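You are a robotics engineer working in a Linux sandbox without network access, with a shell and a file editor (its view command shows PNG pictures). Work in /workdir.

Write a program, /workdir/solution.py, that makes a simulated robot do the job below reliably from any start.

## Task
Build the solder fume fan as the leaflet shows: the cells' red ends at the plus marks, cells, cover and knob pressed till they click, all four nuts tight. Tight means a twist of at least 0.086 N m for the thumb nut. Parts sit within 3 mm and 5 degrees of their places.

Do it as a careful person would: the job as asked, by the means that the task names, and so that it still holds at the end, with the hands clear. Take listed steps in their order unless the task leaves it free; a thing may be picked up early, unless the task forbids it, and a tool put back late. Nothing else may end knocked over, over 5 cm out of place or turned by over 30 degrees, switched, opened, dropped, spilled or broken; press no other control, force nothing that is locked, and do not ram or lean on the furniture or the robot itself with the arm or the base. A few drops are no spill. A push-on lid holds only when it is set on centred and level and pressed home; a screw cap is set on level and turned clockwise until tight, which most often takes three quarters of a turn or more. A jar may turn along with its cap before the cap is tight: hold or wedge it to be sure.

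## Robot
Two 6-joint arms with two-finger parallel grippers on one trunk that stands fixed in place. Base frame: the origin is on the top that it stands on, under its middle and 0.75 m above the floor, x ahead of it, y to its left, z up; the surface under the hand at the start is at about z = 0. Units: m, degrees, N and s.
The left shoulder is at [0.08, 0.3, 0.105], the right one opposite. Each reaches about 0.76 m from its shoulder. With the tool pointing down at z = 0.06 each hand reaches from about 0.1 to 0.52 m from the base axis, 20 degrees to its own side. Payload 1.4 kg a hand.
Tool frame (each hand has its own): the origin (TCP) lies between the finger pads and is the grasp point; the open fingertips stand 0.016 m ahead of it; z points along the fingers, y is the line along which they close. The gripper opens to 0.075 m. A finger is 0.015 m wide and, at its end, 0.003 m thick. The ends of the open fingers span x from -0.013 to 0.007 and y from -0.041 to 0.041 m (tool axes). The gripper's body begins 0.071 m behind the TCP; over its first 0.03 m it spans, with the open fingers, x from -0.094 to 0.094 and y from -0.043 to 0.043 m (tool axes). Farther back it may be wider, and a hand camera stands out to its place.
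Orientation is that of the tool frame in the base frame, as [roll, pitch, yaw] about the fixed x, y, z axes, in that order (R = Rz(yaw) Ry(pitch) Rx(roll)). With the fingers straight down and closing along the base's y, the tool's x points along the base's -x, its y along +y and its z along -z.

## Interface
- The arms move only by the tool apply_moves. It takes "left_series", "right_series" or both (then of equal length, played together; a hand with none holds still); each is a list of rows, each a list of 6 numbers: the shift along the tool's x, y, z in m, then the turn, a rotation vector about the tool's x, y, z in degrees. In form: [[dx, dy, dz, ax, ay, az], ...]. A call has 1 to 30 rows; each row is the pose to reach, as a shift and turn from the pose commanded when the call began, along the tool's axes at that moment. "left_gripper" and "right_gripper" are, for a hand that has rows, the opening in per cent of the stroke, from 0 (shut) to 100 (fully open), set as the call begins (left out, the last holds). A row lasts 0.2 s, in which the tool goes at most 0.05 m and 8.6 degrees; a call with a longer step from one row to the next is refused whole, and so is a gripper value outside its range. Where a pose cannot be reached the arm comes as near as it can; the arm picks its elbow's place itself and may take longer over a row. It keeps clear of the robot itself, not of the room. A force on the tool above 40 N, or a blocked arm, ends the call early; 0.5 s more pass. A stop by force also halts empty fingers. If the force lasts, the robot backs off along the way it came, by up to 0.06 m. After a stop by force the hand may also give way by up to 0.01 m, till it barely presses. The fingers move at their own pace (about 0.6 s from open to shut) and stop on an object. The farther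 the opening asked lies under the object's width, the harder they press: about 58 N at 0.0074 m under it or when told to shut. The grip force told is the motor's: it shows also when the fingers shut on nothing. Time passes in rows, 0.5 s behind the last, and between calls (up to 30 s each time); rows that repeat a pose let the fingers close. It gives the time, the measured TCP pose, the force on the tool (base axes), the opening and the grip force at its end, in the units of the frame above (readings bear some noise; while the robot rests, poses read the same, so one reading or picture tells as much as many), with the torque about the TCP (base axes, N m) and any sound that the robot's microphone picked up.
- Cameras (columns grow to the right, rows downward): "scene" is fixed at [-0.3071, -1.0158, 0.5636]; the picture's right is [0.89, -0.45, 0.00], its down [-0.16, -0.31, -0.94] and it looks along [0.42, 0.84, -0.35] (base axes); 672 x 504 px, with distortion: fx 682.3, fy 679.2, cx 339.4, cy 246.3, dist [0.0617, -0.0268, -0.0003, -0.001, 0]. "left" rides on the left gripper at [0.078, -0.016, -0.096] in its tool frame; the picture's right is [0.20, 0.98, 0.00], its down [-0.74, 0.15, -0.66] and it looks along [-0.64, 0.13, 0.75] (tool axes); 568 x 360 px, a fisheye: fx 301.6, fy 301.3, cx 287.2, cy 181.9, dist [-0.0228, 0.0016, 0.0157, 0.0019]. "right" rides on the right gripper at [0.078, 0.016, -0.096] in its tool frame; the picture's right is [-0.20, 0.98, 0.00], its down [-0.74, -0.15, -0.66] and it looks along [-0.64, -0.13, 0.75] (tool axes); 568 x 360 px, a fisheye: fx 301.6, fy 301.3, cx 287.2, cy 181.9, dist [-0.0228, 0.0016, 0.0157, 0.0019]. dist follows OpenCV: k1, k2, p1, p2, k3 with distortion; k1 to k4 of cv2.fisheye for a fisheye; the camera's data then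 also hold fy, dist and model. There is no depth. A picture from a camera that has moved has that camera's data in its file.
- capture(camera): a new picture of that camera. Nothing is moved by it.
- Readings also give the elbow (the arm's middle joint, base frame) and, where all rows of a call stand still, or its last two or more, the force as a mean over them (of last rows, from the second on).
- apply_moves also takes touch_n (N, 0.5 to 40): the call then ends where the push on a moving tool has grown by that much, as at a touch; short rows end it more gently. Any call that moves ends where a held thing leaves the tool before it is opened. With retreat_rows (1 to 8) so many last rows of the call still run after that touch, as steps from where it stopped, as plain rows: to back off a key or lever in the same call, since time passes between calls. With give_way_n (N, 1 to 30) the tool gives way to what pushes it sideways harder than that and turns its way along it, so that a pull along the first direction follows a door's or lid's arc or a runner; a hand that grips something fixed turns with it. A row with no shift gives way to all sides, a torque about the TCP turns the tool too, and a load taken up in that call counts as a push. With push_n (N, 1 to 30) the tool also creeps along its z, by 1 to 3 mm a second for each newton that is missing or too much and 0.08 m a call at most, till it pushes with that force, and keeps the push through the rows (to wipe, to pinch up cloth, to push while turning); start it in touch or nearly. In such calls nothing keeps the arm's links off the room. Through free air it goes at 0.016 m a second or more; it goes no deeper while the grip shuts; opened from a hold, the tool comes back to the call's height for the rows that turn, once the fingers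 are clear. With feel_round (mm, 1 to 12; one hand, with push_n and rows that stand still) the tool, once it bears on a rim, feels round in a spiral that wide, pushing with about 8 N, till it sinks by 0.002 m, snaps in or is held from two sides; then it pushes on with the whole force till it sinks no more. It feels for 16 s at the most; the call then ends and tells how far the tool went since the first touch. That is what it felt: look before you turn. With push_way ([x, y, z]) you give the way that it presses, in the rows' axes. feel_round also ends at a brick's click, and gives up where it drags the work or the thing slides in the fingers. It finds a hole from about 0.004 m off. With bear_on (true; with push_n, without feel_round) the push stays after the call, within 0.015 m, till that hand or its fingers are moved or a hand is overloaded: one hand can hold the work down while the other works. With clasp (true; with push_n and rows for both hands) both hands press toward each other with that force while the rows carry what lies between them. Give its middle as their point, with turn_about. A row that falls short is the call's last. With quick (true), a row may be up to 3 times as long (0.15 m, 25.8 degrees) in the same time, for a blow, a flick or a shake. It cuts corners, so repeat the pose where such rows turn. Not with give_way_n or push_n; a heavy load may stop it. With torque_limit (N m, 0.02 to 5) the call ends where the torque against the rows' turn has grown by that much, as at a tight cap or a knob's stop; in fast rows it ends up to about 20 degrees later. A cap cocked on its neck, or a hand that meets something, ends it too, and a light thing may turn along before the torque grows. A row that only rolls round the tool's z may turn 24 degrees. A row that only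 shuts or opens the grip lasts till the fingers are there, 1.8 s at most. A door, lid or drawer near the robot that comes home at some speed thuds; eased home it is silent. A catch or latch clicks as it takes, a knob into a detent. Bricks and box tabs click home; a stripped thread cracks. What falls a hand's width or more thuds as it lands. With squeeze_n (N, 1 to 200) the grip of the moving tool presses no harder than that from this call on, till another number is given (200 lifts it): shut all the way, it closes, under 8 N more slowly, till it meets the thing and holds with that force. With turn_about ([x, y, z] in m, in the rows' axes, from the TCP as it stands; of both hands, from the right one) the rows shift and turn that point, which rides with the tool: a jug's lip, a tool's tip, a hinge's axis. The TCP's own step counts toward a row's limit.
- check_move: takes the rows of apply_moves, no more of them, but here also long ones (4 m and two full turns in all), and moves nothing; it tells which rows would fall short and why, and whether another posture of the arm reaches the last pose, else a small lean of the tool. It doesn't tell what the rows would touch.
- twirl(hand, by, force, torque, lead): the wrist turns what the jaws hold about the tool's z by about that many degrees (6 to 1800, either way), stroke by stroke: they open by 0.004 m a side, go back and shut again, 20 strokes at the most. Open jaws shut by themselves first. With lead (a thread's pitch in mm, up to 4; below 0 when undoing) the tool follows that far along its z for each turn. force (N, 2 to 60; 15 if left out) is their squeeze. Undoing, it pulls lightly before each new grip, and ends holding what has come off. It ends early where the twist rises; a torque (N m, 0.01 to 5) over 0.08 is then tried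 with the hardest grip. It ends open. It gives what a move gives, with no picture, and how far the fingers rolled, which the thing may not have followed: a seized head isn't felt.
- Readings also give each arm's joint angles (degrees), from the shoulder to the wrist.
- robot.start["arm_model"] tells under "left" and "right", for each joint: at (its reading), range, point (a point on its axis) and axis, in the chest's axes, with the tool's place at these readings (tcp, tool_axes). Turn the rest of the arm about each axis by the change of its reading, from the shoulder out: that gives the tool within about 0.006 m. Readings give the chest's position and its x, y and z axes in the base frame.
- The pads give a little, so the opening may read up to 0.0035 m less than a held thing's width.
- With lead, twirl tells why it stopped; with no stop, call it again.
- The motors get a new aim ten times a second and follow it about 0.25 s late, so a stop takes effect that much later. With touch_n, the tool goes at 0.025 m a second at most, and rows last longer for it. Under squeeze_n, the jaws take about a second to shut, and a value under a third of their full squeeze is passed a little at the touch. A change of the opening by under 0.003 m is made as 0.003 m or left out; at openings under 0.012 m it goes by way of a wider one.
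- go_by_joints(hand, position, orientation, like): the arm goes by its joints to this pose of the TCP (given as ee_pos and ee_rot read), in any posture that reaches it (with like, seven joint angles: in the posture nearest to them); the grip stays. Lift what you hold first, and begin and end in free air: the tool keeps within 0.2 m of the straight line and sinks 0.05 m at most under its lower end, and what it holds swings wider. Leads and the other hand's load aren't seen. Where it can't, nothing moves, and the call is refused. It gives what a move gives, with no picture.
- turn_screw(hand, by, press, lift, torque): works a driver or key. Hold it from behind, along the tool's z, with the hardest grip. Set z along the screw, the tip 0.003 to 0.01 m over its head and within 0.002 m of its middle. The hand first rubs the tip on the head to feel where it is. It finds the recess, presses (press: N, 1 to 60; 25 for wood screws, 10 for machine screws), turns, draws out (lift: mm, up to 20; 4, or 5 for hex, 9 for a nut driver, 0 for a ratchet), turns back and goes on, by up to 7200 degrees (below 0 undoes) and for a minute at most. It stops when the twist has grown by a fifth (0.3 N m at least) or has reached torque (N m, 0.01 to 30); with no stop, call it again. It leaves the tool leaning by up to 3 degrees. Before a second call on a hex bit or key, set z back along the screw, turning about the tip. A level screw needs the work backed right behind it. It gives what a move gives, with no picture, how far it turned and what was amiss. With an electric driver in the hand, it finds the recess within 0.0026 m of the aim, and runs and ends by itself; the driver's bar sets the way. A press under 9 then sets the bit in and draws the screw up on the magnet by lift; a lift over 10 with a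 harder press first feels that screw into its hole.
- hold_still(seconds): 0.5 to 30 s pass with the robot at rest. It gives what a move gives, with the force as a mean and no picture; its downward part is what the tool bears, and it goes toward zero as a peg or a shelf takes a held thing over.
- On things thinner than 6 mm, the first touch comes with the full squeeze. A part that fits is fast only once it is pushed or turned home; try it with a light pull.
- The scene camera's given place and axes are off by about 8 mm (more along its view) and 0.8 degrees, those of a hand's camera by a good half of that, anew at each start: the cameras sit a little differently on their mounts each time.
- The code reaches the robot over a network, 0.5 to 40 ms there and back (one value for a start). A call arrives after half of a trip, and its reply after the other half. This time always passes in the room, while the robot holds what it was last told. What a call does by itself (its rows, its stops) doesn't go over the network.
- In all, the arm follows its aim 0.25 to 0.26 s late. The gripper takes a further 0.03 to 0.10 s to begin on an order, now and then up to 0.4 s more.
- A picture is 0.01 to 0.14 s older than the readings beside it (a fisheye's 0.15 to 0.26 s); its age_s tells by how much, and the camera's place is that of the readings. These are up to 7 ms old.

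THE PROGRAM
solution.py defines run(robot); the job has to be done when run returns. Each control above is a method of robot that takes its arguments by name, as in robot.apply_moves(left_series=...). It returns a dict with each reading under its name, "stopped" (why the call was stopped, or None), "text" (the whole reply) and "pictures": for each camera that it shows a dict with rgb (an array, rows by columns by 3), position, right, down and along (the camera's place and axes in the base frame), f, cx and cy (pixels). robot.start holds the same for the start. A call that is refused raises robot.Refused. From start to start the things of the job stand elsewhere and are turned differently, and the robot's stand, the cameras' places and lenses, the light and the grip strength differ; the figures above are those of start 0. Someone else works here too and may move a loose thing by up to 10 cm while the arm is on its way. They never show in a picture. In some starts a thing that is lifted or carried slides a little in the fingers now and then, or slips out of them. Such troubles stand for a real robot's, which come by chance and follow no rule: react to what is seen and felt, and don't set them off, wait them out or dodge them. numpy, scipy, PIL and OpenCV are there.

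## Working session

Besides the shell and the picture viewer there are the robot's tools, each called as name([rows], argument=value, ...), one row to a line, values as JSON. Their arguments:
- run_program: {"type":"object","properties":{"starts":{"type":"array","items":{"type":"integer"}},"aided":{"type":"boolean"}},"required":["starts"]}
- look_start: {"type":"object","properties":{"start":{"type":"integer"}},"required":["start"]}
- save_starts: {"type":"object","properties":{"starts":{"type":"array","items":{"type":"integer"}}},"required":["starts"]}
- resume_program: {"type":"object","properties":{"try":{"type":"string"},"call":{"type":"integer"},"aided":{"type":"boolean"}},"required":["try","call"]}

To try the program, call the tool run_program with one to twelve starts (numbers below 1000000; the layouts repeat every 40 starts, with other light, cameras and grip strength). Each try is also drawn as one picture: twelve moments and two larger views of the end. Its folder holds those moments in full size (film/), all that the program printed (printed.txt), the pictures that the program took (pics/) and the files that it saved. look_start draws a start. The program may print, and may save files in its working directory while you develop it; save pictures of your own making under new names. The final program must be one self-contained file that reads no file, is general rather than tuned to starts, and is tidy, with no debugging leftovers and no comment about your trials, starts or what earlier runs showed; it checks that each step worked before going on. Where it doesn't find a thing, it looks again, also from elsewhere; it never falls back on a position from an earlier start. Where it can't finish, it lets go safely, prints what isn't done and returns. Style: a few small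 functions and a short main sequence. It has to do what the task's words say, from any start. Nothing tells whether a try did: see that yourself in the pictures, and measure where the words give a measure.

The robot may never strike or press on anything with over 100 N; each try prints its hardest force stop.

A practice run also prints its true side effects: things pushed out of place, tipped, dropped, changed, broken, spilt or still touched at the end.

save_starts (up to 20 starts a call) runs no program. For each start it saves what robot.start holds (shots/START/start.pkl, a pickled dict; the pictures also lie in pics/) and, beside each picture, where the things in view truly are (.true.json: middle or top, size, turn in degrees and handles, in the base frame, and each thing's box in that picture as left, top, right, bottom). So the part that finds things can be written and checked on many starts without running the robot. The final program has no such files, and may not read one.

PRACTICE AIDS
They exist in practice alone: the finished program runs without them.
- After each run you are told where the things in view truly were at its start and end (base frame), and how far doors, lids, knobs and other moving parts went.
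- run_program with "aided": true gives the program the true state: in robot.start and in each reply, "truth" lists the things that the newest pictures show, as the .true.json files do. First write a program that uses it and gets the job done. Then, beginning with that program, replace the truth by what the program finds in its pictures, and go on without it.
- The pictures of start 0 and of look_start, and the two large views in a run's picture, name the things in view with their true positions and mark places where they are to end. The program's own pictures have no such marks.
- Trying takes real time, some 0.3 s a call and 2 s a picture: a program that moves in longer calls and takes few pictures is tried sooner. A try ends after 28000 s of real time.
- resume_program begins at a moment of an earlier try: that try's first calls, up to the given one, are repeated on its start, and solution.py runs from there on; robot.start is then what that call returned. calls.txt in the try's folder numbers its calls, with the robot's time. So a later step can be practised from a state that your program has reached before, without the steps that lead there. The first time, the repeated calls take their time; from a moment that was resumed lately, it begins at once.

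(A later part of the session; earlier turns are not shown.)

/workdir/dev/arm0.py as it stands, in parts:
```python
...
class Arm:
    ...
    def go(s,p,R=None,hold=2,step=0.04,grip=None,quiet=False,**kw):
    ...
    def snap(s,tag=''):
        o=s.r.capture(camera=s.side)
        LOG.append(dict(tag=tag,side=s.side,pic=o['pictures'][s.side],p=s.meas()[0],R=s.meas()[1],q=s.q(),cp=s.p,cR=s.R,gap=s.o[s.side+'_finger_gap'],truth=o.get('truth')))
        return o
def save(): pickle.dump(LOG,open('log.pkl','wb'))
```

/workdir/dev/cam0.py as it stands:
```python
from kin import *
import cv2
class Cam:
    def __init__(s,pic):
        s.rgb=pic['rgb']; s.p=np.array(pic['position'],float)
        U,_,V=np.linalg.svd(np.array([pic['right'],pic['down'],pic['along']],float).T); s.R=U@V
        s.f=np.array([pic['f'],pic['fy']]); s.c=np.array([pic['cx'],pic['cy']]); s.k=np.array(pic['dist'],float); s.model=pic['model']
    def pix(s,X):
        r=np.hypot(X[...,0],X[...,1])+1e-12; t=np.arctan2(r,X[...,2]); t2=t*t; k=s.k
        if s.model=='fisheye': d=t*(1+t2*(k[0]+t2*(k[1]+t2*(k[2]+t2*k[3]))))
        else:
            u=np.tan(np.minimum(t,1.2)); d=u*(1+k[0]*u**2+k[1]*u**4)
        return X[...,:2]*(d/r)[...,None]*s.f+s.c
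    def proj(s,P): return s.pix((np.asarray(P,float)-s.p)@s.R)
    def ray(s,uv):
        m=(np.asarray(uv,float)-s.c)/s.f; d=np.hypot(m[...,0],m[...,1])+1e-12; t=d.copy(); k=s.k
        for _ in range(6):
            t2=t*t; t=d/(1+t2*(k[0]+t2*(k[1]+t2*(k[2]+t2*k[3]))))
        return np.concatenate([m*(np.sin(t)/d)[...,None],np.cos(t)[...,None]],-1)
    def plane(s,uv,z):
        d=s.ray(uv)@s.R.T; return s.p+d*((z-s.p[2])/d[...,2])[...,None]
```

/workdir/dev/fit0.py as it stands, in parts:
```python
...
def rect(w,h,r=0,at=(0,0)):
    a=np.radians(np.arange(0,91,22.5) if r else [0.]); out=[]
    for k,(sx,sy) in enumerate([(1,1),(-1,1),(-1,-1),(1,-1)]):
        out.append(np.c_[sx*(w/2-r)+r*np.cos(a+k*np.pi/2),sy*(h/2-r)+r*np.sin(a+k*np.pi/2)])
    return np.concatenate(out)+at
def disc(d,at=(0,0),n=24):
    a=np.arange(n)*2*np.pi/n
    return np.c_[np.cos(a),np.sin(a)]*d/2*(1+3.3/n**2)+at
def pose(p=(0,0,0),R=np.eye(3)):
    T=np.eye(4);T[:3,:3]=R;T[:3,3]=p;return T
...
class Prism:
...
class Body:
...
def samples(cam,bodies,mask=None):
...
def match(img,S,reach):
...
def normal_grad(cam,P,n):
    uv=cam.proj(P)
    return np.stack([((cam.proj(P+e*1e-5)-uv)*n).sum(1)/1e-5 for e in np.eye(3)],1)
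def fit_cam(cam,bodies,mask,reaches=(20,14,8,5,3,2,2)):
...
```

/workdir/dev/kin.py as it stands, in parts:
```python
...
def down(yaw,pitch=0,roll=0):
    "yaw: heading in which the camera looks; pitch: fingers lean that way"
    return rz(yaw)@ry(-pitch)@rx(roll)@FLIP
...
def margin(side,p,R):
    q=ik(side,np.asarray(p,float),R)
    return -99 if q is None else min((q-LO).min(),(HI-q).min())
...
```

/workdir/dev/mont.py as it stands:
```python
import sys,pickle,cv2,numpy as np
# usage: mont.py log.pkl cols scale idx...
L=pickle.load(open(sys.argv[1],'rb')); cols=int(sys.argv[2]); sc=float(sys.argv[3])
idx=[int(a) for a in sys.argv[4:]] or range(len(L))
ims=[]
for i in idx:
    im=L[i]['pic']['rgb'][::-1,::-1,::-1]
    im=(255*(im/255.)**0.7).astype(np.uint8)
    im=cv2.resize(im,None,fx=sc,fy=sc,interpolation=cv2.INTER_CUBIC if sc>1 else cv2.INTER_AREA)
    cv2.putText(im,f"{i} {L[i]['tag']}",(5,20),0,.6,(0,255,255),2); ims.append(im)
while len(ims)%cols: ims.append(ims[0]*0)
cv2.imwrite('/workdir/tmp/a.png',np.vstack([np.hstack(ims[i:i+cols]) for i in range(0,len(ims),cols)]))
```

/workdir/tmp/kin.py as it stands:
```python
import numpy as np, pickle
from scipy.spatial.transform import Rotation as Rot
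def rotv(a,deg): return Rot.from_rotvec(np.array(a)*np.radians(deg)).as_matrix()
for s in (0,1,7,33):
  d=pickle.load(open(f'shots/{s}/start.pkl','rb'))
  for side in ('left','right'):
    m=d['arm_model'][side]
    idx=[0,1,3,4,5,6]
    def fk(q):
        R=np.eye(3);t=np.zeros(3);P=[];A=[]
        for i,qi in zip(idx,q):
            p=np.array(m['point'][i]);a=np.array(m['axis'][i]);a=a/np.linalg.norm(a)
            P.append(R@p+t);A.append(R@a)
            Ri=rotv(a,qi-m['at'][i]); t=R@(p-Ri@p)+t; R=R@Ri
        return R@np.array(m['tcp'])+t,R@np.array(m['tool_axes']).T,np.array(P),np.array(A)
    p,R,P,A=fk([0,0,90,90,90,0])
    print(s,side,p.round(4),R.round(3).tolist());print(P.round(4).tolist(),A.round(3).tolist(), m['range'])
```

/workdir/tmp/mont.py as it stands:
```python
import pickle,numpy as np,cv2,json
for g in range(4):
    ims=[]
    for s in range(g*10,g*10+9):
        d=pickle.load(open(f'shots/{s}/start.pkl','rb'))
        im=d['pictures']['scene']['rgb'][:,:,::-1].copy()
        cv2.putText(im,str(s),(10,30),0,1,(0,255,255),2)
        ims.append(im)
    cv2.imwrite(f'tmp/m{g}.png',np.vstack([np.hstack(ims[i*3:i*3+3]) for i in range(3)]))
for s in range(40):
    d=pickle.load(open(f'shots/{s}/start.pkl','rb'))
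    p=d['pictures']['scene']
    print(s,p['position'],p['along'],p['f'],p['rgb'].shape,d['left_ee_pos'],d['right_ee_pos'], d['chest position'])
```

View /workdir/tmp/a.png

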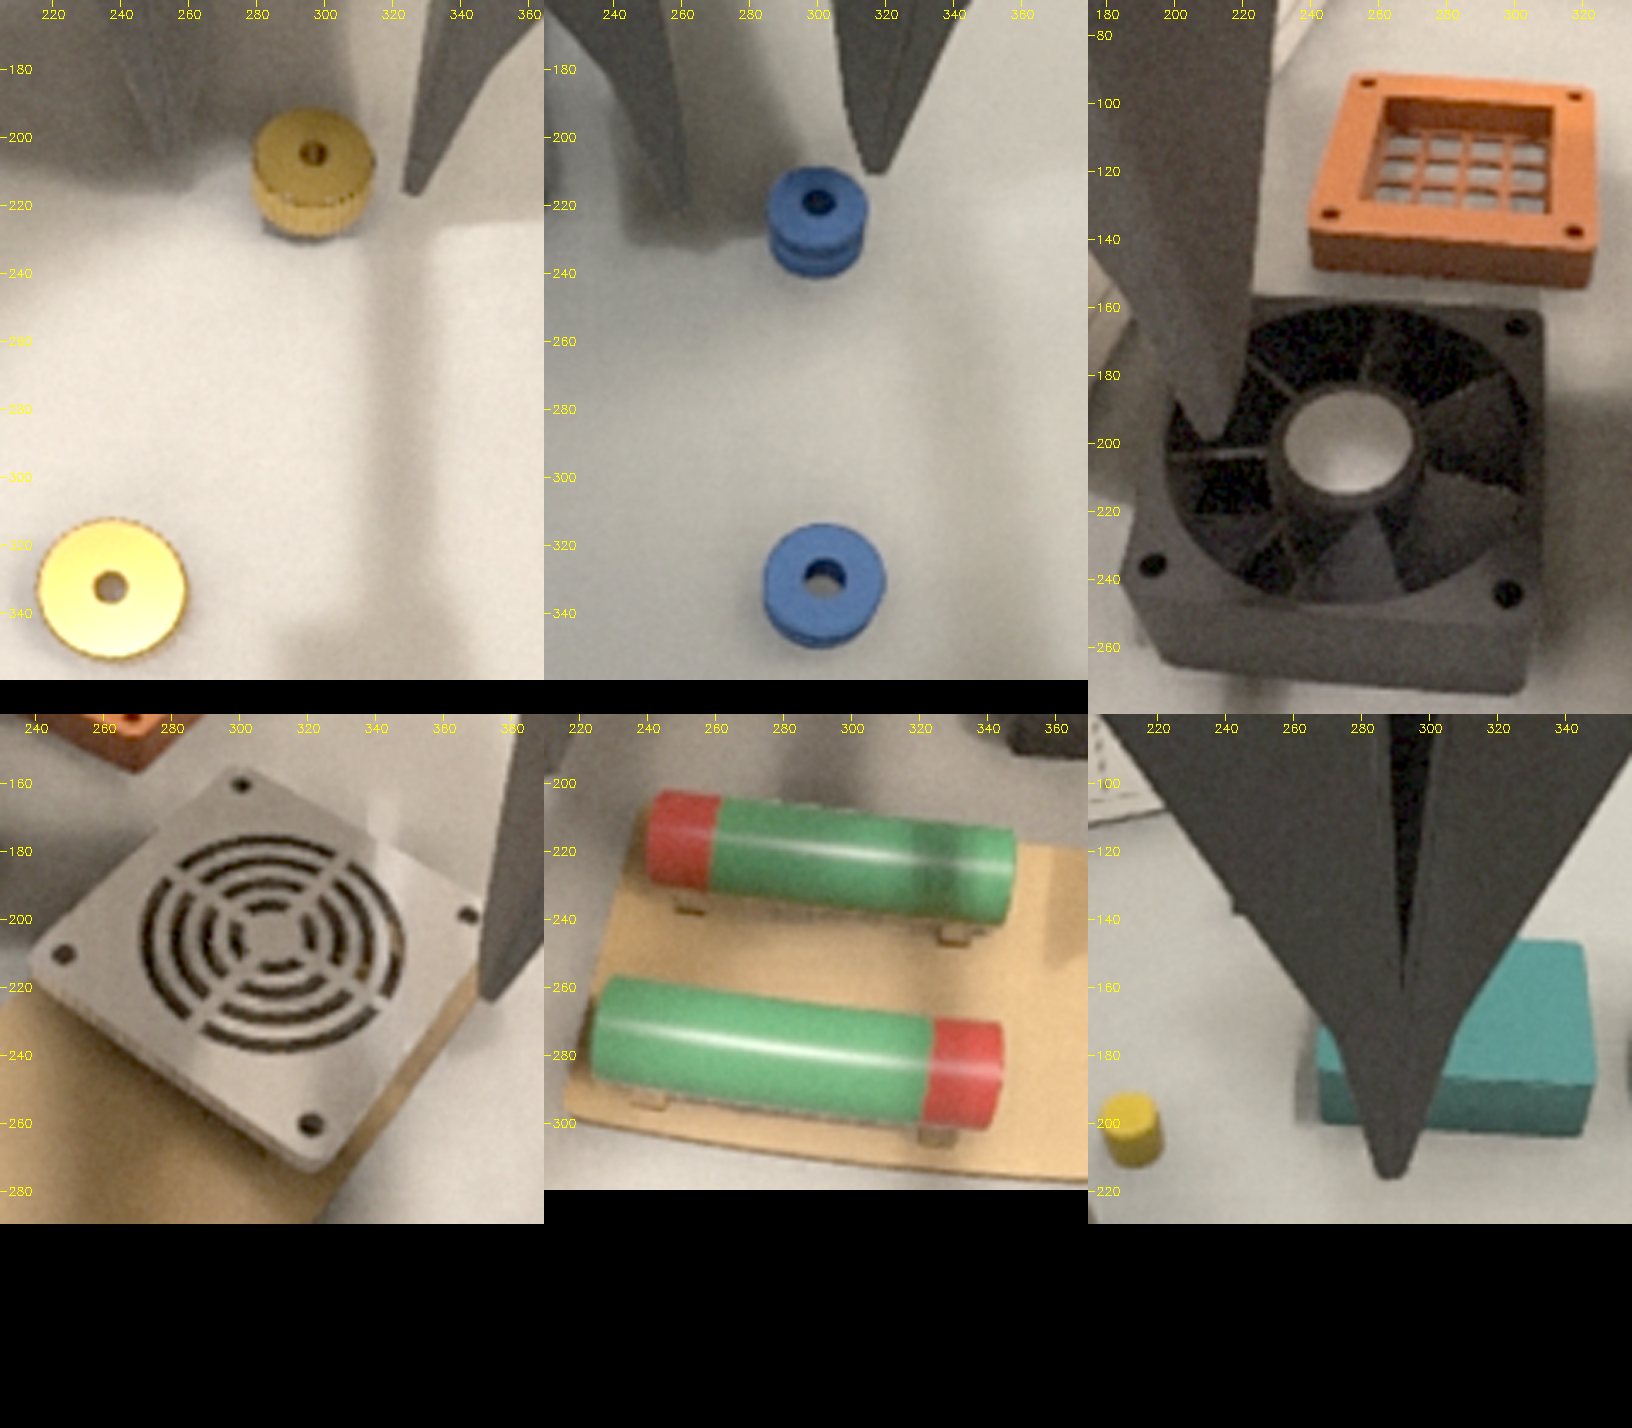

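```bash
cd /workdir; cat > solution.py <<'E'
import sys; sys.path.insert(0,'/workdir/dev')
from arm0 import *
def run(robot):
    rng=np.random.default_rng(1)
    arms={}
    for side,sg in (('right',-1),('left',1)):
        A=arms[side]=Arm(robot,side)
        A.go([0.33,sg*0.27,0.14],down(-sg*10)); A.snap('t')
        n=0;yaw=-sg*40
        while n<26:
            p=np.array([rng.uniform(.17,.38),sg*rng.uniform(-.07,.16),rng.uniform(.105,.16)])
            y2=yaw+rng.uniform(-70,70)
            R=down(y2,rng.uniform(-18,10),rng.uniform(-10,10))
            ok=all(margin(side,A.p+(p-A.p)*u,A.R@Rot.from_rotvec(Rot.from_matrix(A.R.T@R).as_rotvec()*u).as_matrix())>2 for u in np.linspace(.1,1,10))
            if not ok or abs(y2+sg*50)>105: continue
            yaw=y2; n+=1
            A.go(p,R,hold=3,quiet=True); A.snap('rnd')
            if n%9==0:
                for d in ([.003,0,0],[-.003,0,0],[0,.003,0],[0,-.003,0],[0,0,-.003]):
                    if margin(side,A.p+d,A.R)>0: A.go(A.p+d,hold=3,quiet=True); A.snap('step')
        A.go([0.28,sg*0.1,0.13],down(-sg*40))
        A.go([0.33,sg*0.27,0.14],down(-sg*10))
    A,B=arms['right'],arms['left']
    A.go([0.3,-0.1,0.12],down(0),grip=40)
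    B.go([0.3,0.2,0.16],down(-70,20))
    B.go([0.29,0.03,0.16],down(-90,40)); B.snap('other')
    A.go([0.3,-0.1,0.12],down(60)); B.snap('other')
    A.go([0.3,-0.1,0.12],down(0),grip=100); B.snap('other')
    for g in (0,12,17,23,35,52,65,78,90,100):
        A.go(A.p,grip=g,hold=5); A.snap('gap')
    save()
E
```

```text
(no output)
```

run_program(starts=[3,12,14], aided=true)

```text
start 3: the program ran to its end; ended at 180 s after 180 calls; force stops 0; side effects: none; picture: runs/006_start3/film.png
truly, at the start (base frame, m): fume fan base middle [0.251, -0.008, 0.037], turned -94.0 degrees; rubber spacer middle [0.374, -0.25, 0.005], turned -174.0 degrees; rubber spacer middle [0.454, -0.167, 0.005], turned 37.0 degrees; rubber spacer middle [0.15, 0.024, 0.005], turned 106.0 degrees; rubber spacer middle [0.378, -0.09, 0.005], turned -16.0 degrees; square fan middle [0.467, 0.094, 0.013], turned -78.0 degrees; filter frame middle [0.469, -0.017, 0.006], turned -86.0 degrees; carbon filter middle [0.152, -0.033, 0.005], turned -3.0 degrees; fan guard middle [0.373, 0.04, 0.016], turned -87.0 degrees; round cell middle [0.349, 0.136, 0.014], turned -87.0 degrees; round cell middle [0.387, 0.138, 0.014], turned 93.0 degrees; thumb nut middle [0.251, 0.207, 0.006], turned 124.0 degrees; thumb nut middle [0.094, 0.044, 0.006], turned 108.0 degrees; thumb nut middle [0.226, 0.103, 0.006], turned -85.0 degrees; thumb nut middle [0.169, 0.149, 0.006], turned -143.0 degrees; cell cover middle [0.294, -0.173, 0.012], turned -86.0 degrees
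truly, at the end (base frame, m): fume fan base middle [0.251, -0.008, 0.037], turned -94.0 degrees; rubber spacer middle [0.374, -0.25, 0.005], turned -174.0 degrees; rubber spacer middle [0.454, -0.167, 0.005], turned 37.0 degrees; rubber spacer middle [0.15, 0.024, 0.005], turned 106.0 degrees; rubber spacer middle [0.378, -0.09, 0.005], turned -16.0 degrees; square fan middle [0.467, 0.094, 0.013], turned -78.0 degrees; filter frame middle [0.469, -0.017, 0.006], turned -86.0 degrees; carbon filter middle [0.152, -0.033, 0.005], turned -3.0 degrees; fan guard middle [0.373, 0.04, 0.016], turned -87.0 degrees; round cell middle [0.349, 0.136, 0.014], turned -87.0 degrees; round cell middle [0.387, 0.138, 0.014], turned 93.0 degrees; thumb nut middle [0.251, 0.207, 0.006], turned 124.0 degrees; thumb nut middle [0.094, 0.044, 0.006], turned 108.0 degrees; thumb nut middle [0.226, 0.103, 0.006], turned -85.0 degrees; thumb nut middle [0.169, 0.149, 0.006], turned -143.0 degrees; cell cover middle [0.294, -0.173, 0.012], turned -86.0 degrees
right cmd [ 0.33 -0.27  0.14] err mm [ 1.1 -0.9 -0.6] [ 0.  -0.2  0.1] None [1.9, 0.0, 0.1] gap 0.075 1.3 []
right cmd [ 0.28 -0.1   0.13] err mm [-0.6  0.4 -0.9] [-0.2  0.1  0.1] None [-0.4, 0.1, 0.1] gap 0.075 74.5 []
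right cmd [ 0.33 -0.27  0.14] err mm [-0.2 -0.2  0.1] [-0.1 -0.  -0.1] None [-5.2, -0.1, -2.9] gap 0.075 76.4 []
left cmd [0.33 0.27 0.14] err mm [ 0.7 -0.8 -0.3] [-0.1  0.2  0.1] None [1.7, 0.8, 0.4] gap 0.075 77.7 []
left cmd [0.28 0.1  0.13] err mm [-0.6 -1.1 -1.2] [ 0.1  0.2 -0.2] None [3.5, -1.3, 2.8] gap 0.075 147.4 []
left cmd [0.33 0.27 0.14] err mm [-0.3  0.3 -0.3] [ 0.1 -0.1  0. ] None [-1.7, -0.1, -1.1] gap 0.075 149.3 []
right cmd [ 0.3  -0.1   0.12] err mm [-1.7 -1.2  0.6] [0.1 0.1 0.4] None [-1.8, -2.2, -0.3] gap 0.0298 151.3 []
left cmd [0.3  0.2  0.16] err mm [0.3 1.1 0.1] [0.2 0.1 0.1] None [0.8, -1.4, 0.1] gap 0.075 153.8 []
left cmd [0.29 0.03 0.16] err mm [-0.8  1.5 -0.8] [0.4 0.1 0.1] None [-0.5, 1.3, -1.0] gap 0.075 155.7 []
right cmd [ 0.3  -0.1   0.12] err mm [-0.3 -0.6 -0.9] [-0.1  0.3 -0.3] None [0.2, 0.2, -0.1] gap 0.0298 158.2 []
right cmd [ 0.3  -0.1   0.12] err mm [ 0.2  0.2 -0.5] [-0.2  0.5  0.1] None [2.8, 1.9, 0.2] gap 0.0747 160.8 []
right cmd [ 0.3  -0.1   0.12] err mm [-1.1 -0.3 -0.6] [-0.1  0.4  0. ] None [-0.9, -0.2, -0.5] gap 0.0 163.1 []
right cmd [ 0.3  -0.1   0.12] err mm [-0.4  0.2 -0.5] [ 0.   0.2 -0. ] None [1.3, 0.7, 0.1] gap 0.0101 165.1 []
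right cmd [ 0.3  -0.1   0.12] err mm [-0.8  0.  -0.4] [-0.1  0.3  0. ] None [-0.4, -0.5, -1.3] gap 0.0129 166.8 []
right cmd [ 0.3  -0.1   0.12] err mm [-0.7  0.2 -0.2] [ 0.1  0.1 -0. ] None [1.3, 1.9, 0.0] gap 0.0169 168.7 []
right cmd [ 0.3  -0.1   0.12] err mm [-0.4 -0.4  0. ] [ 0.   0.1 -0. ] None [-1.0, -0.3, -0.9] gap 0.026 170.7 []
right cmd [ 0.3  -0.1   0.12] err mm [-0.6 -0.2  0. ] [-0.   0.1  0.1] None [0.1, 0.7, 1.0] gap 0.039 172.6 []
right cmd [ 0.3  -0.1   0.12] err mm [-0.7  0.   0. ] [-0.   0.1  0.1] None [0.4, 0.6, -0.1] gap 0.049 174.5 []
right cmd [ 0.3  -0.1   0.12] err mm [-0.4 -0.4  0. ] [-0.   0.1  0.1] None [-0.3, 0.3, -0.1] gap 0.058 176.3 []
right cmd [ 0.3  -0.1   0.12] err mm [-0.6 -0.2  0. ] [-0.   0.1  0.2] None [0.5, -0.1, 0.3] gap 0.0671 178.2 []
right cmd [ 0.3  -0.1   0.12] err mm [-0.6  0.   0. ] [ 0.   0.1 -0.1] None [0.4, 0.6, 0.2] gap 0.075 180.2 []

start 12: the program ran to its end; ended at 180 s after 180 calls; force stops 0; side effects: none; picture: runs/006_start12/film.png
truly, at the start (base frame, m): fume fan base middle [0.25, 0.022, 0.037], turned -89.0 degrees; rubber spacer middle [0.125, 0.036, 0.005], turned 34.0 degrees; rubber spacer middle [0.139, -0.242, 0.005], turned 142.0 degrees; rubber spacer middle [0.124, -0.074, 0.005], turned 170.0 degrees; rubber spacer middle [0.163, 0.016, 0.005], turned -48.0 degrees; square fan middle [0.473, 0.045, 0.013], turned 54.0 degrees; filter frame middle [0.246, -0.178, 0.006], turned 103.0 degrees; carbon filter middle [0.471, -0.074, 0.005], turned 141.0 degrees; fan guard middle [0.353, 0.069, 0.016], turned -90.0 degrees; round cell middle [0.335, 0.167, 0.014], turned -90.0 degrees; round cell middle [0.373, 0.167, 0.014], turned 90.0 degrees; thumb nut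 middle [0.137, 0.151, 0.006], turned -145.0 degrees; thumb nut middle [0.188, 0.2, 0.006], turned -43.0 degrees; thumb nut middle [0.163, 0.089, 0.006], turned -59.0 degrees; thumb nut middle [0.237, 0.18, 0.006], turned -138.0 degrees; cell cover middle [0.354, -0.116, 0.012], turned -164.0 degrees
truly, at the end (base frame, m): fume fan base middle [0.25, 0.022, 0.037], turned -89.0 degrees; rubber spacer middle [0.125, 0.036, 0.005], turned 34.0 degrees; rubber spacer middle [0.139, -0.242, 0.005], turned 142.0 degrees; rubber spacer middle [0.124, -0.074, 0.005], turned 170.0 degrees; rubber spacer middle [0.163, 0.016, 0.005], turned -48.0 degrees; square fan middle [0.473, 0.045, 0.013], turned 54.0 degrees; filter frame middle [0.246, -0.178, 0.006], turned 103.0 degrees; carbon filter middle [0.471, -0.074, 0.005], turned 141.0 degrees; fan guard middle [0.353, 0.069, 0.016], turned -90.0 degrees; round cell middle [0.335, 0.167, 0.014], turned -90.0 degrees; round cell middle [0.373, 0.167, 0.014], turned 90.0 degrees; thumb nut middle [0.137, 0.151, 0.006], turned -145.0 degrees; thumb nut middle [0.188, 0.2, 0.006], turned -43.0 degrees; thumb nut middle [0.163, 0.089, 0.006], turned -59.0 degrees; thumb nut middle [0.237, 0.18, 0.006], turned -138.0 degrees; cell cover middle [0.354, -0.116, 0.012], turned -164.0 degrees
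right cmd [ 0.33 -0.27  0.14] err mm [ 0.3 -0.4 -2.1] [ 0.2  0.1 -0.2] None [1.8, -0.3, 1.3] gap 0.075 1.3 []
right cmd [ 0.28 -0.1   0.13] err mm [ 0.5 -1.2 -1.2] [-0.3  0.   0.4] None [1.0, 1.0, 0.1] gap 0.075 74.7 []
right cmd [ 0.33 -0.27  0.14] err mm [-0.9 -1.1 -0.9] [-0.2 -0.2 -0. ] None [-1.5, 0.4, -1.2] gap 0.075 76.6 []
left cmd [0.33 0.27 0.14] err mm [-0.7  0.  -1.1] [-0.1 -0.1  0.1] None [2.2, -0.5, 2.0] gap 0.075 77.9 []
left cmd [0.28 0.1  0.13] err mm [ 0.5 -1.  -0.4] [ 0.1 -0.1 -0. ] None [1.3, -1.1, 0.6] gap 0.075 147.8 []
left cmd [0.33 0.27 0.14] err mm [-0.7 -1.8  0.4] [ 0.2 -0.2 -0.1] None [-3.5, 0.6, -1.4] gap 0.075 149.7 []
right cmd [ 0.3  -0.1   0.12] err mm [ 0.9 -2.  -0.3] [ 0.  -0.  -0.1] None [-1.6, -0.7, -1.5] gap 0.03 151.7 []
left cmd [0.3  0.2  0.16] err mm [1.5 1.8 0.5] [0.2 0.1 0.4] None [-0.1, 0.3, 0.6] gap 0.075 154.2 []
left cmd [0.29 0.03 0.16] err mm [0.6 2.3 0.5] [ 0.1 -0.2  0. ] None [-1.0, 0.6, -0.2] gap 0.075 156.1 []
right cmd [ 0.3  -0.1   0.12] err mm [ 0.8 -1.  -1.4] [-0.1 -0.1 -1.6] None [0.0, -0.5, 0.1] gap 0.03 158.7 []
right cmd [ 0.3  -0.1   0.12] err mm [ 0.4  0.4 -1.5] [-0.3  0.1 -0.9] None [0.9, 0.5, -0.9] gap 0.0748 161.2 []
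right cmd [ 0.3  -0.1   0.12] err mm [ 0.3 -0.6 -1.2] [-0.2  0.1 -1. ] None [-1.0, 0.2, -0.9] gap 0.0 163.3 []
right cmd [ 0.3  -0.1   0.12] err mm [ 0.3 -0.4 -0.4] [-0.2  0.1 -1. ] None [-1.6, -2.1, -1.1] gap 0.0099 165.3 []
right cmd [ 0.3  -0.1   0.12] err mm [ 0.4 -0.4 -0.4] [-0.2  0.  -1. ] None [0.3, 0.4, -0.6] gap 0.013 167.0 []
right cmd [ 0.3  -0.1   0.12] err mm [ 0.4 -0.4 -0.4] [-0.2  0.  -1. ] None [0.8, -0.3, 0.3] gap 0.0169 169.0 []
right cmd [ 0.3  -0.1   0.12] err mm [ 0.4 -0.4 -0.4] [-0.2  0.  -1. ] None [0.2, 0.1, 0.6] gap 0.026 170.9 []
right cmd [ 0.3  -0.1   0.12] err mm [ 0.4 -0.4 -0.4] [-0.2  0.  -1. ] None [0.5, -0.3, 0.9] gap 0.0391 172.9 []
right cmd [ 0.3  -0.1   0.12] err mm [ 0.4 -0.4 -0.4] [-0.2  0.  -1. ] None [-0.1, -0.3, -0.5] gap 0.049 174.8 []
right cmd [ 0.3  -0.1   0.12] err mm [ 0.4 -0.4 -0.5] [-0.2  0.  -1. ] None [0.0, -0.2, 1.6] gap 0.058 176.8 []
right cmd [ 0.3  -0.1   0.12] err mm [ 0.4 -0.4 -0.5] [-0.2  0.  -1. ] None [0.4, 1.0, -0.6] gap 0.0671 178.5 []
right cmd [ 0.3  -0.1   0.12] err mm [ 0.4 -0.4 -0.5] [-0.2  0.  -1. ] None [0.0, 0.3, 0.0] gap 0.075 180.4 []

start 14: the program ran to its end; ended at 179 s after 180 calls; force stops 0; side effects: none; picture: runs/006_start14/film.png
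truly, at the start (base frame, m): fume fan base middle [0.224, 0.019, 0.037], turned -88.0 degrees; rubber spacer middle [0.258, 0.133, 0.005], turned -139.0 degrees; rubber spacer middle [0.399, -0.019, 0.005], turned 125.0 degrees; rubber spacer middle [0.392, 0.039, 0.005], turned -56.0 degrees; rubber spacer middle [0.5, -0.042, 0.005], turned 87.0 degrees; square fan middle [0.47, 0.142, 0.013], turned -83.0 degrees; filter frame middle [0.463, -0.17, 0.006], turned 96.0 degrees; carbon filter middle [0.072, -0.074, 0.005], turned -62.0 degrees; fan guard middle [0.369, 0.115, 0.016], turned -95.0 degrees; round cell middle [0.315, 0.234, 0.009], turned -94.0 degrees; round cell middle [0.397, 0.211, 0.014], turned 85.0 degrees; thumb nut middle [0.174, 0.217, 0.006], turned -91.0 degrees; thumb nut middle [0.139, 0.066, 0.006], turned 56.0 degrees; thumb nut middle [0.268, 0.252, 0.006], turned -87.0 degrees; thumb nut middle [0.19, 0.172, 0.006], turned -166.0 degrees; cell cover middle [0.381, -0.105, 0.012], turned -92.0 degrees
truly, at the end (base frame, m): fume fan base middle [0.224, 0.019, 0.037], turned -88.0 degrees; rubber spacer middle [0.258, 0.133, 0.005], turned -139.0 degrees; rubber spacer middle [0.399, -0.019, 0.005], turned 125.0 degrees; rubber spacer middle [0.392, 0.039, 0.005], turned -56.0 degrees; rubber spacer middle [0.5, -0.042, 0.005], turned 87.0 degrees; square fan middle [0.47, 0.142, 0.013], turned -83.0 degrees; filter frame middle [0.463, -0.17, 0.006], turned 96.0 degrees; carbon filter middle [0.072, -0.074, 0.005], turned -62.0 degrees; fan guard middle [0.369, 0.115, 0.016], turned -95.0 degrees; round cell middle [0.315, 0.234, 0.009], turned -94.0 degrees; round cell middle [0.397, 0.211, 0.014], turned 85.0 degrees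; thumb nut middle [0.174, 0.217, 0.006], turned -91.0 degrees; thumb nut middle [0.139, 0.066, 0.006], turned 56.0 degrees; thumb nut middle [0.268, 0.252, 0.006], turned -87.0 degrees; thumb nut middle [0.19, 0.172, 0.006], turned -166.0 degrees; cell cover middle [0.381, -0.105, 0.012], turned -92.0 degrees
right cmd [ 0.33 -0.27  0.14] err mm [-0.5  1.1  1.1] [-0.1  0.4 -0.2] None [1.1, -0.3, -0.1] gap 0.0749 1.3 []
right cmd [ 0.28 -0.1   0.13] err mm [ 0.1  0.7 -1.1] [-0.4  0.   0.4] None [1.7, 1.5, 0.7] gap 0.0749 73.7 []
right cmd [ 0.33 -0.27  0.14] err mm [-0.4 -1.2  0. ] [-0.2 -0.2 -0.1] None [-1.7, -0.5, -1.7] gap 0.0749 75.6 []
left cmd [0.33 0.27 0.14] err mm [ 1.2  0.3 -0.7] [-0.1  0.   0.4] None [0.8, -0.3, -0.2] gap 0.0749 77.1 []
left cmd [0.28 0.1  0.13] err mm [ 0.8 -0.7 -1.3] [0.1 0.1 0.1] None [-0.1, -0.4, 0.1] gap 0.0749 146.1 []
left cmd [0.33 0.27 0.14] err mm [ 0.9 -1.1  0.1] [ 0.2 -0.1 -0.1] None [-2.7, 1.0, -2.7] gap 0.0749 148.0 []
right cmd [ 0.3  -0.1   0.12] err mm [ 1.4 -1.7  0.7] [0.3 0.  0.4] None [-2.1, -1.1, -0.9] gap 0.0301 149.9 []
left cmd [0.3  0.2  0.16] err mm [ 0.4  1.6 -0.4] [0.5 0.2 0.3] None [1.9, -0.4, 1.4] gap 0.0749 152.4 []
left cmd [0.29 0.03 0.16] err mm [-0.5  2.2 -1.5] [ 0.3 -0.1  0.1] None [-0.8, 0.7, -0.9] gap 0.0749 154.4 []
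right cmd [ 0.3  -0.1   0.12] err mm [ 0.6  0.  -0.8] [-0.   0.1 -0.2] None [-0.2, -0.2, 0.3] gap 0.0301 156.9 []
right cmd [ 0.3  -0.1   0.12] err mm [-0.7  0.3 -0.6] [-0.2 -0.   0.4] None [0.9, 0.6, 0.7] gap 0.0749 159.4 []
right cmd [ 0.3  -0.1   0.12] err mm [-0.8 -0.1 -0.3] [-0.2  0.2  0.3] None [-1.9, -0.2, -1.6] gap 0.0 161.7 []
right cmd [ 0.3  -0.1   0.12] err mm [-0.4  0.3 -0.6] [-0.1  0.1  0.2] None [-0.3, -0.2, -0.8] gap 0.0101 163.6 []
right cmd [ 0.3  -0.1   0.12] err mm [-0.2  0.  -0.7] [-0.1  0.1  0.2] None [-0.5, -0.3, 0.0] gap 0.0129 165.3 []
right cmd [ 0.3  -0.1   0.12] err mm [-0.7 -0.1 -0.4] [-0.2  0.2  0.2] None [-0.1, -0.1, -0.9] gap 0.0171 167.3 []
right cmd [ 0.3  -0.1   0.12] err mm [-0.6 -0.3 -0.7] [-0.2  0.2  0.2] None [-1.5, -0.4, -0.4] gap 0.0259 169.0 []
right cmd [ 0.3  -0.1   0.12] err mm [-0.2  0.2 -0.5] [-0.1  0.1  0.3] None [0.1, -0.3, -0.1] gap 0.0388 170.9 []
right cmd [ 0.3  -0.1   0.12] err mm [-0.1  0.1 -0.5] [-0.1  0.1  0.3] None [-0.2, 0.8, -0.5] gap 0.049 172.8 []
right cmd [ 0.3  -0.1   0.12] err mm [-0.1  0.2 -0.4] [-0.1  0.1  0. ] None [0.9, 1.1, 0.1] gap 0.0581 174.7 []
right cmd [ 0.3  -0.1   0.12] err mm [-0.3  0.3 -0.4] [-0.1  0.1  0.1] None [-0.9, 0.9, -0.4] gap 0.0668 176.6 []
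right cmd [ 0.3  -0.1   0.12] err mm [-0.1  0.  -0.5] [-0.1  0.1  0.1] None [-2.2, -1.0, 0.1] gap 0.0749 178.6 []
```

```bash
cd /workdir; python3 - <<'E'
import pickle
L=pickle.load(open('runs/006_start3/log.pkl','rb'))
print([(i,l['tag']) for i,l in enumerate(L) if l['tag'] in('other','gap')])
E
python3 dev/mont.py runs/006_start3/log.pkl 3 1 74 75 76 77 80 83
```

```text
[(74, 'other'), (75, 'other'), (76, 'other'), (77, 'gap'), (78, 'gap'), (79, 'gap'), (80, 'gap'), (81, 'gap'), (82, 'gap'), (83, 'gap'), (84, 'gap'), (85, 'gap'), (86, 'gap')]
```

View /workdir/tmp/a.png

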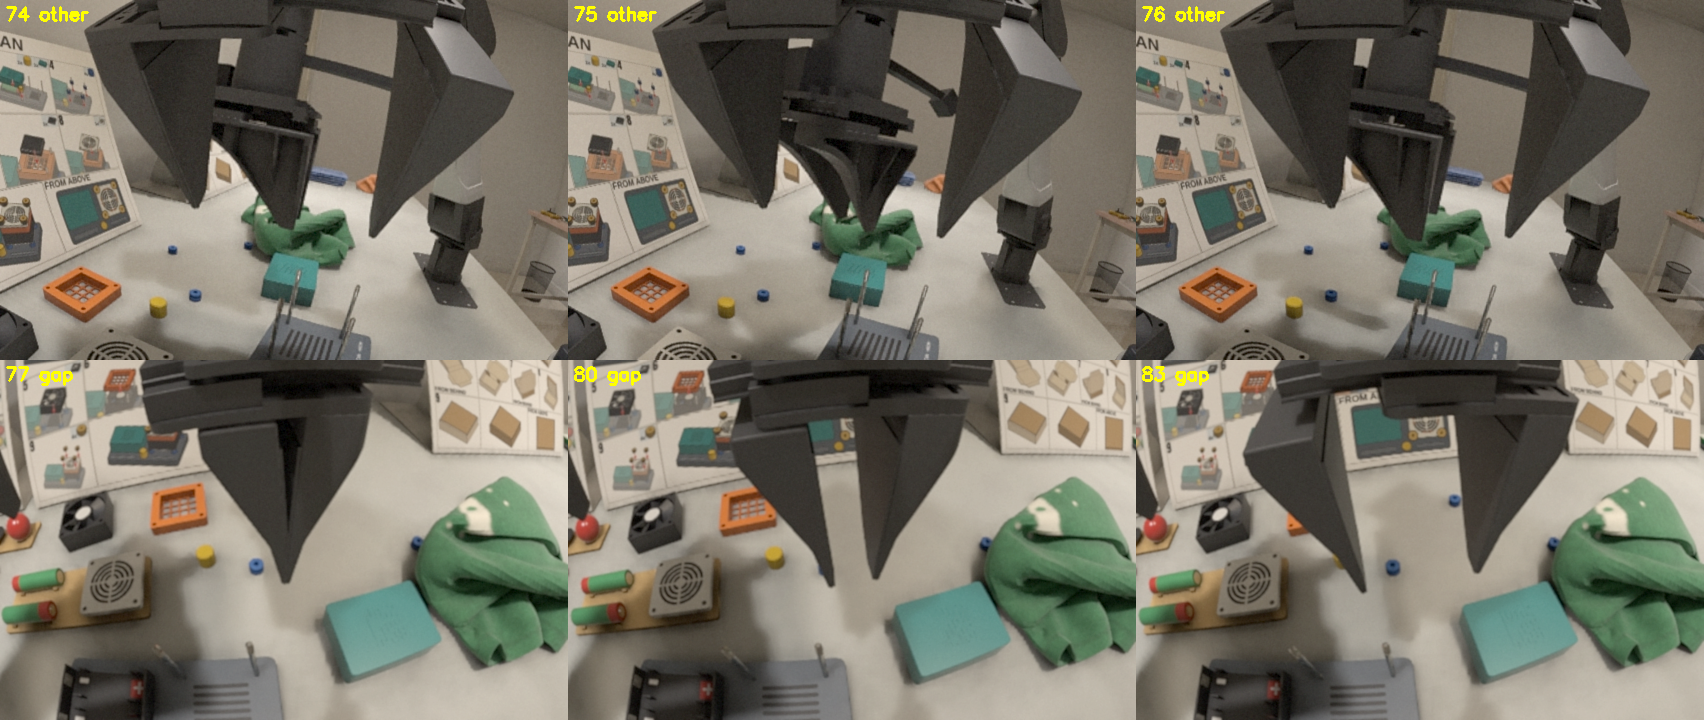

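```bash
cd /workdir; cat > dev/ba.py <<'E'
import sys;sys.path.insert(0,'/workdir/dev')
from fit0 import *
import pickle,json,time,re,os
import scipy.sparse as sp, scipy.sparse.linalg as spl
# group: [kind,w,h,r,cx,cy,z0,z1,col, copies(offsets)]
Z=[(0,0)]; Q=[(25,25),(-25,25),(-25,-25),(25,-25)]; CY=[(0,15.5),(0,-15.5)]
G={'fume fan base':dict(slab=['r',162,92,7,0,0,0,15.3,'slab',Z],floor=['r',71,53,0,-40,8,15,17,'black',Z],
   wallp=['r',1.5,53,0,-5.2,8,17,29,'black',Z],wallm=['r',1.5,53,0,-74.8,8,17,29,'black',Z],
   plusA=['r',13.6,13.6,0,-15.5,23.5,17.1,17.15,'red',Z],plusB=['r',13.6,13.6,0,-15.5,-7.5,17.1,17.15,'red',Z],
   minus=['r',8.5,4,0,-64,10.5,17.1,17.15,'white',CY],
   slot=['r',38,2.6,0,43,8,15.4,15.45,'slot',[(0,6*k) for k in range(-3,4)]],
   rod0=['d',3.5,3.5,0,68,33,15,73,'steel',Z],rod1=['d',3.5,3.5,0,18,33,15,73,'steel',Z],rod2=['d',3.5,3.5,0,18,-17,15,73,'steel',Z],rod3=['d',3.5,3.5,0,68,-17,15,73,'steel',Z],
   washer=['d',10,10,0,4,-34,15,16.5,'steel',Z],shaft=['d',6,6,0,4,-34,16.5,27,'steel',Z]),
 'rubber spacer':dict(body=['d',12,12,0,0,0,0,9,'blue',Z],hole=['d',4.3,4.3,0,0,0,9.1,9.15,'hole',Z]),
 'thumb nut':dict(body=['d',16,16,0,0,0,4,12,'brass',Z],collar=['d',9,9,0,0,0,0,4,'brass',Z],hole=['d',3.8,3.8,0,0,0,12.1,12.15,'hole',Z]),
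 'square fan':dict(body=['r',60,60,3,0,0,0,25,'black',Z],label=['d',21,21,0,0,0,25.1,25.15,'white',Z]),
 'filter frame':dict(body=['r',60,60,3,0,0,0,12,'orange',Z],hole=['d',4.4,4.4,0,0,0,12.1,12.15,'hole',Q]),
 'carbon filter':dict(body=['r',39,39,0,0,0,0,9.5,'black',Z]),
 'fan guard':dict(body=['r',60,60,3,0,0,13,18,'white',Z],hole=['d',4.4,4.4,0,0,0,18.1,18.15,'hole',Q]),
 'cell cover':dict(body=['r',76,58,3,0,0,0,24,'teal',Z])}
def build():
    M={}
    for n,g in G.items():
        M[n]=[]
        for k,(kind,w,h,r,cx,cy,z0,z1,col,cp) in g.items():
            for dx,dy in cp:
                o=rect(w,h,r,(cx+dx,cy+dy)) if kind=='r' else disc(w,(cx+dx,cy+dy),24 if w>5 else 12)
                M[n].append(Prism(o,z0,z1,col,tag=f'{n}|{k}|{cx+dx}|{cy+dy}'))
    return M
RUNS={'005_start4':4,'006_start3':3,'006_start12':12,'006_start14':14}
def truth(s):
    th={}
    for c in ['scene','left','right']:
        for t in json.load(open(f'/workdir/shots/{s}/pics/000_{c}.true.json'))['things']: th[(t['name'],tuple(t['centre']))]=t
    return list(th.values())
def fmask(c):
    g=cv2.GaussianBlur(c.rgb,(0,0),1.5).astype(float); m=np.zeros(g.shape[:2],bool); return m
if __name__=='__main__':
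    M=build(); W={};cams=[]
    for r,s in RUNS.items():
        W[r]=[Body(t['name'],M[t['name']],pose([*t['centre'][:2],0],rz(t['yaw']))) for t in truth(s) if t['name'] in M]
        for b in W[r]: b.T0=b.T.copy()
        L=pickle.load(open(f'/workdir/runs/{r}/log.pkl','rb'))
        last={}
        for i,l in enumerate(L):
            if l['tag'] in('other','gap'): continue
            c=Cam(l['pic']); c.l=l; c.run=r; c.p0,c.R0=c.p.copy(),c.R.copy(); c.i=i
            best=None
            inits=[(np.zeros(3),np.eye(3))]+last.get(l['side'],[])[-2:]
            for dp,dR in inits:
                c.p,c.R=c.p0+dp,dR@c.R0
                try: S=fit_cam(c,W[r],None,(20,12,6,3,2))
                except Exception as e: continue
                if best is None or S['w'].sum()>best[0]: best=(S['w'].sum(),c.p,c.R,(S['w']>.25).mean())
            c.p,c.R=best[1:3]; c.q=best[3]
            if best[3]>.3: last.setdefault(l['side'],[]).append((c.p-c.p0,c.R@c.R0.T)); cams.append(c)
            else: print('drop',r,i,best[3])
    pickle.dump((W,cams),open('/workdir/tmp/ba0.pkl','wb'))
E
cat > dev/ba2.py <<'E'
from ba import *
W,cams=pickle.load(open('/workdir/tmp/ba0.pkl','rb'))
gi={(n,k):i for i,(n,k) in enumerate((n,k) for n in G for k in G[n])}
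bi={(r,j):i for i,(r,j) in enumerate((r,j) for r in W for j in range(len(W[r])))}
nb0=6*len(gi); nc0=nb0+3*len(bi); N=nc0+6*len(cams)
for it in range(5):
    M=build()
    for r in W:
        for b in W[r]: b.prisms=M[b.name]
    H=np.zeros((N,N));g=np.zeros(N);stat={}
    for ci,c in enumerate(cams):
        B=W[c.run]; img=cv2.GaussianBlur(c.rgb.astype(np.float32),(0,0),.5)
        S=samples(c,B); off,val=match(img,S,3 if it<3 else 2); Gd=normal_grad(c,S['P'],S['n']); n=len(off)
        w=np.clip((val-.05)/.15,0,1)/(1+(off/(1.5 if it<2 else .7))**2)**2
        J=np.zeros((n,nc0+6)); J[:,nc0:]=-np.c_[Gd,np.cross(S['P']-c.p,Gd)]
        for tag in set(S['tag']):
            nm,k,cx,cy=tag.split('|'); p=G[nm][k]; o=6*gi[nm,k]
            for j in set(S['W'][S['tag']==tag]):
                m=(S['tag']==tag)&(S['W']==j); T=B[j].T; Pl=(S['P'][m]-T[:3,3])@T[:3,:3]*1e3; gl=Gd[m]@T[:3,:3]*1e-3
                u=(Pl[:,2]-p[6])/(p[7]-p[6]) if p[7]-p[6]>.5 else 1+0*Pl[:,2]
                sx=gl[:,0]*(Pl[:,0]-float(cx))/p[1]; sy=gl[:,1]*(Pl[:,1]-float(cy))/p[2]
                if p[0]=='d': sx,sy=sx+sy,0*sy
                J[m,o:o+6]=np.c_[sx,sy,gl[:,0],gl[:,1],gl[:,2]*(1-u),gl[:,2]*u]
                ob=nb0+3*bi[c.run,j]; J[m,ob:ob+3]=np.c_[Gd[m,:2],np.cross(S['P'][m]-T[:3,3],Gd[m])[:,2]]
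                s=stat.setdefault((nm,k),[0,0,0]); s[0]+=m.sum(); s[1]+=w[m].sum(); s[2]+=(w[m]*off[m]**2).sum()
        idx=np.r_[0:nc0,nc0+6*ci:nc0+6*ci+6]
        H[np.ix_(idx,idx)]+=J.T@(J*w[:,None]); g[idx]+=J.T@(w*off); c.H=(J.T@(J*w[:,None]))[-6:,-6:]; c.q=(w>.25).mean()
    pr=np.r_[np.full(nb0,1/1.**2),np.tile([1/3e-4**2,1/3e-4**2,1/.005**2],len(bi)),np.tile([1e4]*3+[400]*3,len(cams))]
    for (nm,k),i in gi.items():
        if k in('slab','body') or nm!='fume fan base': pr[6*i+2:6*i+4]=1e8
        if k=='slab': pr[6*i:6*i+2]=1e3
    for (r,j),i in bi.items():
        b=W[r][j]; e=np.r_[(b.T0-b.T)[:2,3],Rot.from_matrix(b.T0[:3,:3]@b.T[:3,:3].T).as_rotvec()[2]]
        g[nb0+3*i:nb0+3*i+3]+=pr[nb0+3*i:nb0+3*i+3]*e
    pr[6*gi['fume fan base','slab']+4]=1e8
    x=np.linalg.solve(H+np.diag(pr),g)
    for (nm,k),i in gi.items():
        p=G[nm][k]; d=x[6*i:6*i+6]; p[1]+=d[0]; p[2]+=d[1] if p[0]=='r' else d[0]; p[4]+=d[2];p[5]+=d[3]
        if p[7]-p[6]<.5: p[6]+=d[5]
        else: p[6]+=d[4]
        p[7]+=d[5]
    if it<4:
      for nm in G:
        for k,p in G[nm].items():
            if p[7]-p[6]<.5:
                under=G[nm]['slab' if k=='slot' else 'floor' if nm.startswith('fume') else 'body'][7]
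                if p[6]<under+.02: p[6],p[7]=under+.02,under+.07
    for (r,j),i in bi.items():
        b=W[r][j]; d=x[nb0+3*i:nb0+3*i+3]; b.T=pose(b.T[:3,3]+[d[0],d[1],0],rz(np.degrees(d[2]))@b.T[:3,:3])
    for ci,c in enumerate(cams):
        d=x[nc0+6*ci:nc0+6*ci+6]; c.p=c.p+d[:3]; c.R=Rot.from_rotvec(d[3:]).as_matrix()@c.R
for (nm,k),i in gi.items():
    p=G[nm][k]; s=stat.get((nm,k),[1,1,0]); print(nm,k,np.round([p[1],p[2],p[4],p[5],p[6],p[7]],2).tolist(),s[0],round(s[1]/s[0],2),round((s[2]/s[1])**.5,2))
pickle.dump((W,cams),open('/workdir/tmp/ba1.pkl','wb'))
E
cd dev; time python3 ba.py; time python3 ba2.py
```

```text
drop 006_start3 3 0.296875
drop 006_start3 37 0.09125
drop 006_start3 38 0.18032786885245902
drop 006_start14 9 0.2988064791133845
drop 006_start14 22 0.2299154334038055
fume fan base slab [161.95, 92.01, 0.0, 0.0, 0.0, 13.34] 36984 0.65 0.23
fume fan base floor [70.7, 53.25, -40.1, 8.14, 14.71, 14.76] 12873 0.59 0.27
fume fan base wallp [0.99, 52.55, -5.77, 8.1, 13.93, 29.03] 10169 0.46 0.35
fume fan base wallm [0.11, 52.54, -74.89, 8.19, 13.85, 29.42] 10628 0.53 0.27
fume fan base plusA [13.11, 13.27, -16.12, 23.17, 15.88, 15.93] 3663 0.69 0.24
fume fan base plusB [13.15, 13.19, -16.11, -7.23, 15.83, 15.88] 3466 0.72 0.23
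fume fan base minus [8.27, 3.98, -64.2, 11.33, 15.66, 15.71] 10186 0.61 0.26
fume fan base slot [37.53, 2.95, 42.04, 8.06, 13.74, 13.79] 37032 0.89 0.11
fume fan base rod0 [3.37, 3.37, 66.92, 32.98, 14.0, 70.19] 14647 0.45 0.33
fume fan base rod1 [3.31, 3.31, 16.99, 32.95, 14.01, 70.42] 16612 0.44 0.31
fume fan base rod2 [3.38, 3.38, 17.01, -16.88, 13.87, 70.73] 15703 0.47 0.33
fume fan base rod3 [3.44, 3.44, 66.97, -16.86, 13.88, 70.73] 12702 0.44 0.33
fume fan base washer [9.51, 9.51, 3.97, -33.94, 13.75, 15.89] 6080 0.46 0.3
fume fan base shaft [4.53, 4.53, 3.95, -34.11, 15.65, 25.45] 7173 0.5 0.35
rubber spacer body [12.65, 12.65, -0.0, -0.0, -1.56, 6.11] 23781 0.63 0.23
rubber spacer hole [3.92, 3.92, 0.0, 0.0, 6.75, 6.8] 13616 0.21 0.2
thumb nut body [16.79, 16.79, -0.0, 0.0, 0.96, 9.06] 29130 0.43 0.3
thumb nut collar [12.52, 12.52, -0.0, 0.0, -1.76, 4.0] 3998 0.35 0.35
thumb nut hole [3.61, 3.61, 0.0, -0.0, 9.38, 9.43] 16355 0.21 0.19
square fan body [59.47, 59.48, 0.0, 0.0, -1.84, 22.37] 31639 0.55 0.23
square fan label [19.75, 19.75, -0.0, -0.0, 22.4, 22.45] 5040 0.67 0.21
filter frame body [59.73, 59.81, 0.0, 0.0, -2.05, 9.38] 19865 0.64 0.21
filter frame hole [3.9, 3.9, -0.0, -0.0, 9.6, 9.65] 13892 0.1 0.25
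carbon filter body [38.36, 38.47, -0.0, -0.0, -1.27, 6.25] 11761 0.54 0.25
fan guard body [60.78, 60.64, 0.0, 0.0, 5.24, 15.79] 18232 0.44 0.26
fan guard hole [3.84, 3.84, -0.0, 0.0, 15.78, 15.83] 22080 0.74 0.16
cell cover body [75.55, 57.69, 0.0, 0.0, -2.26, 21.41] 23762 0.64 0.2
real	4m47.102s
user	7m45.199s
sys	0m2.075s

real	1m36.447s
user	3m10.310s
sys	0m0.666s
```

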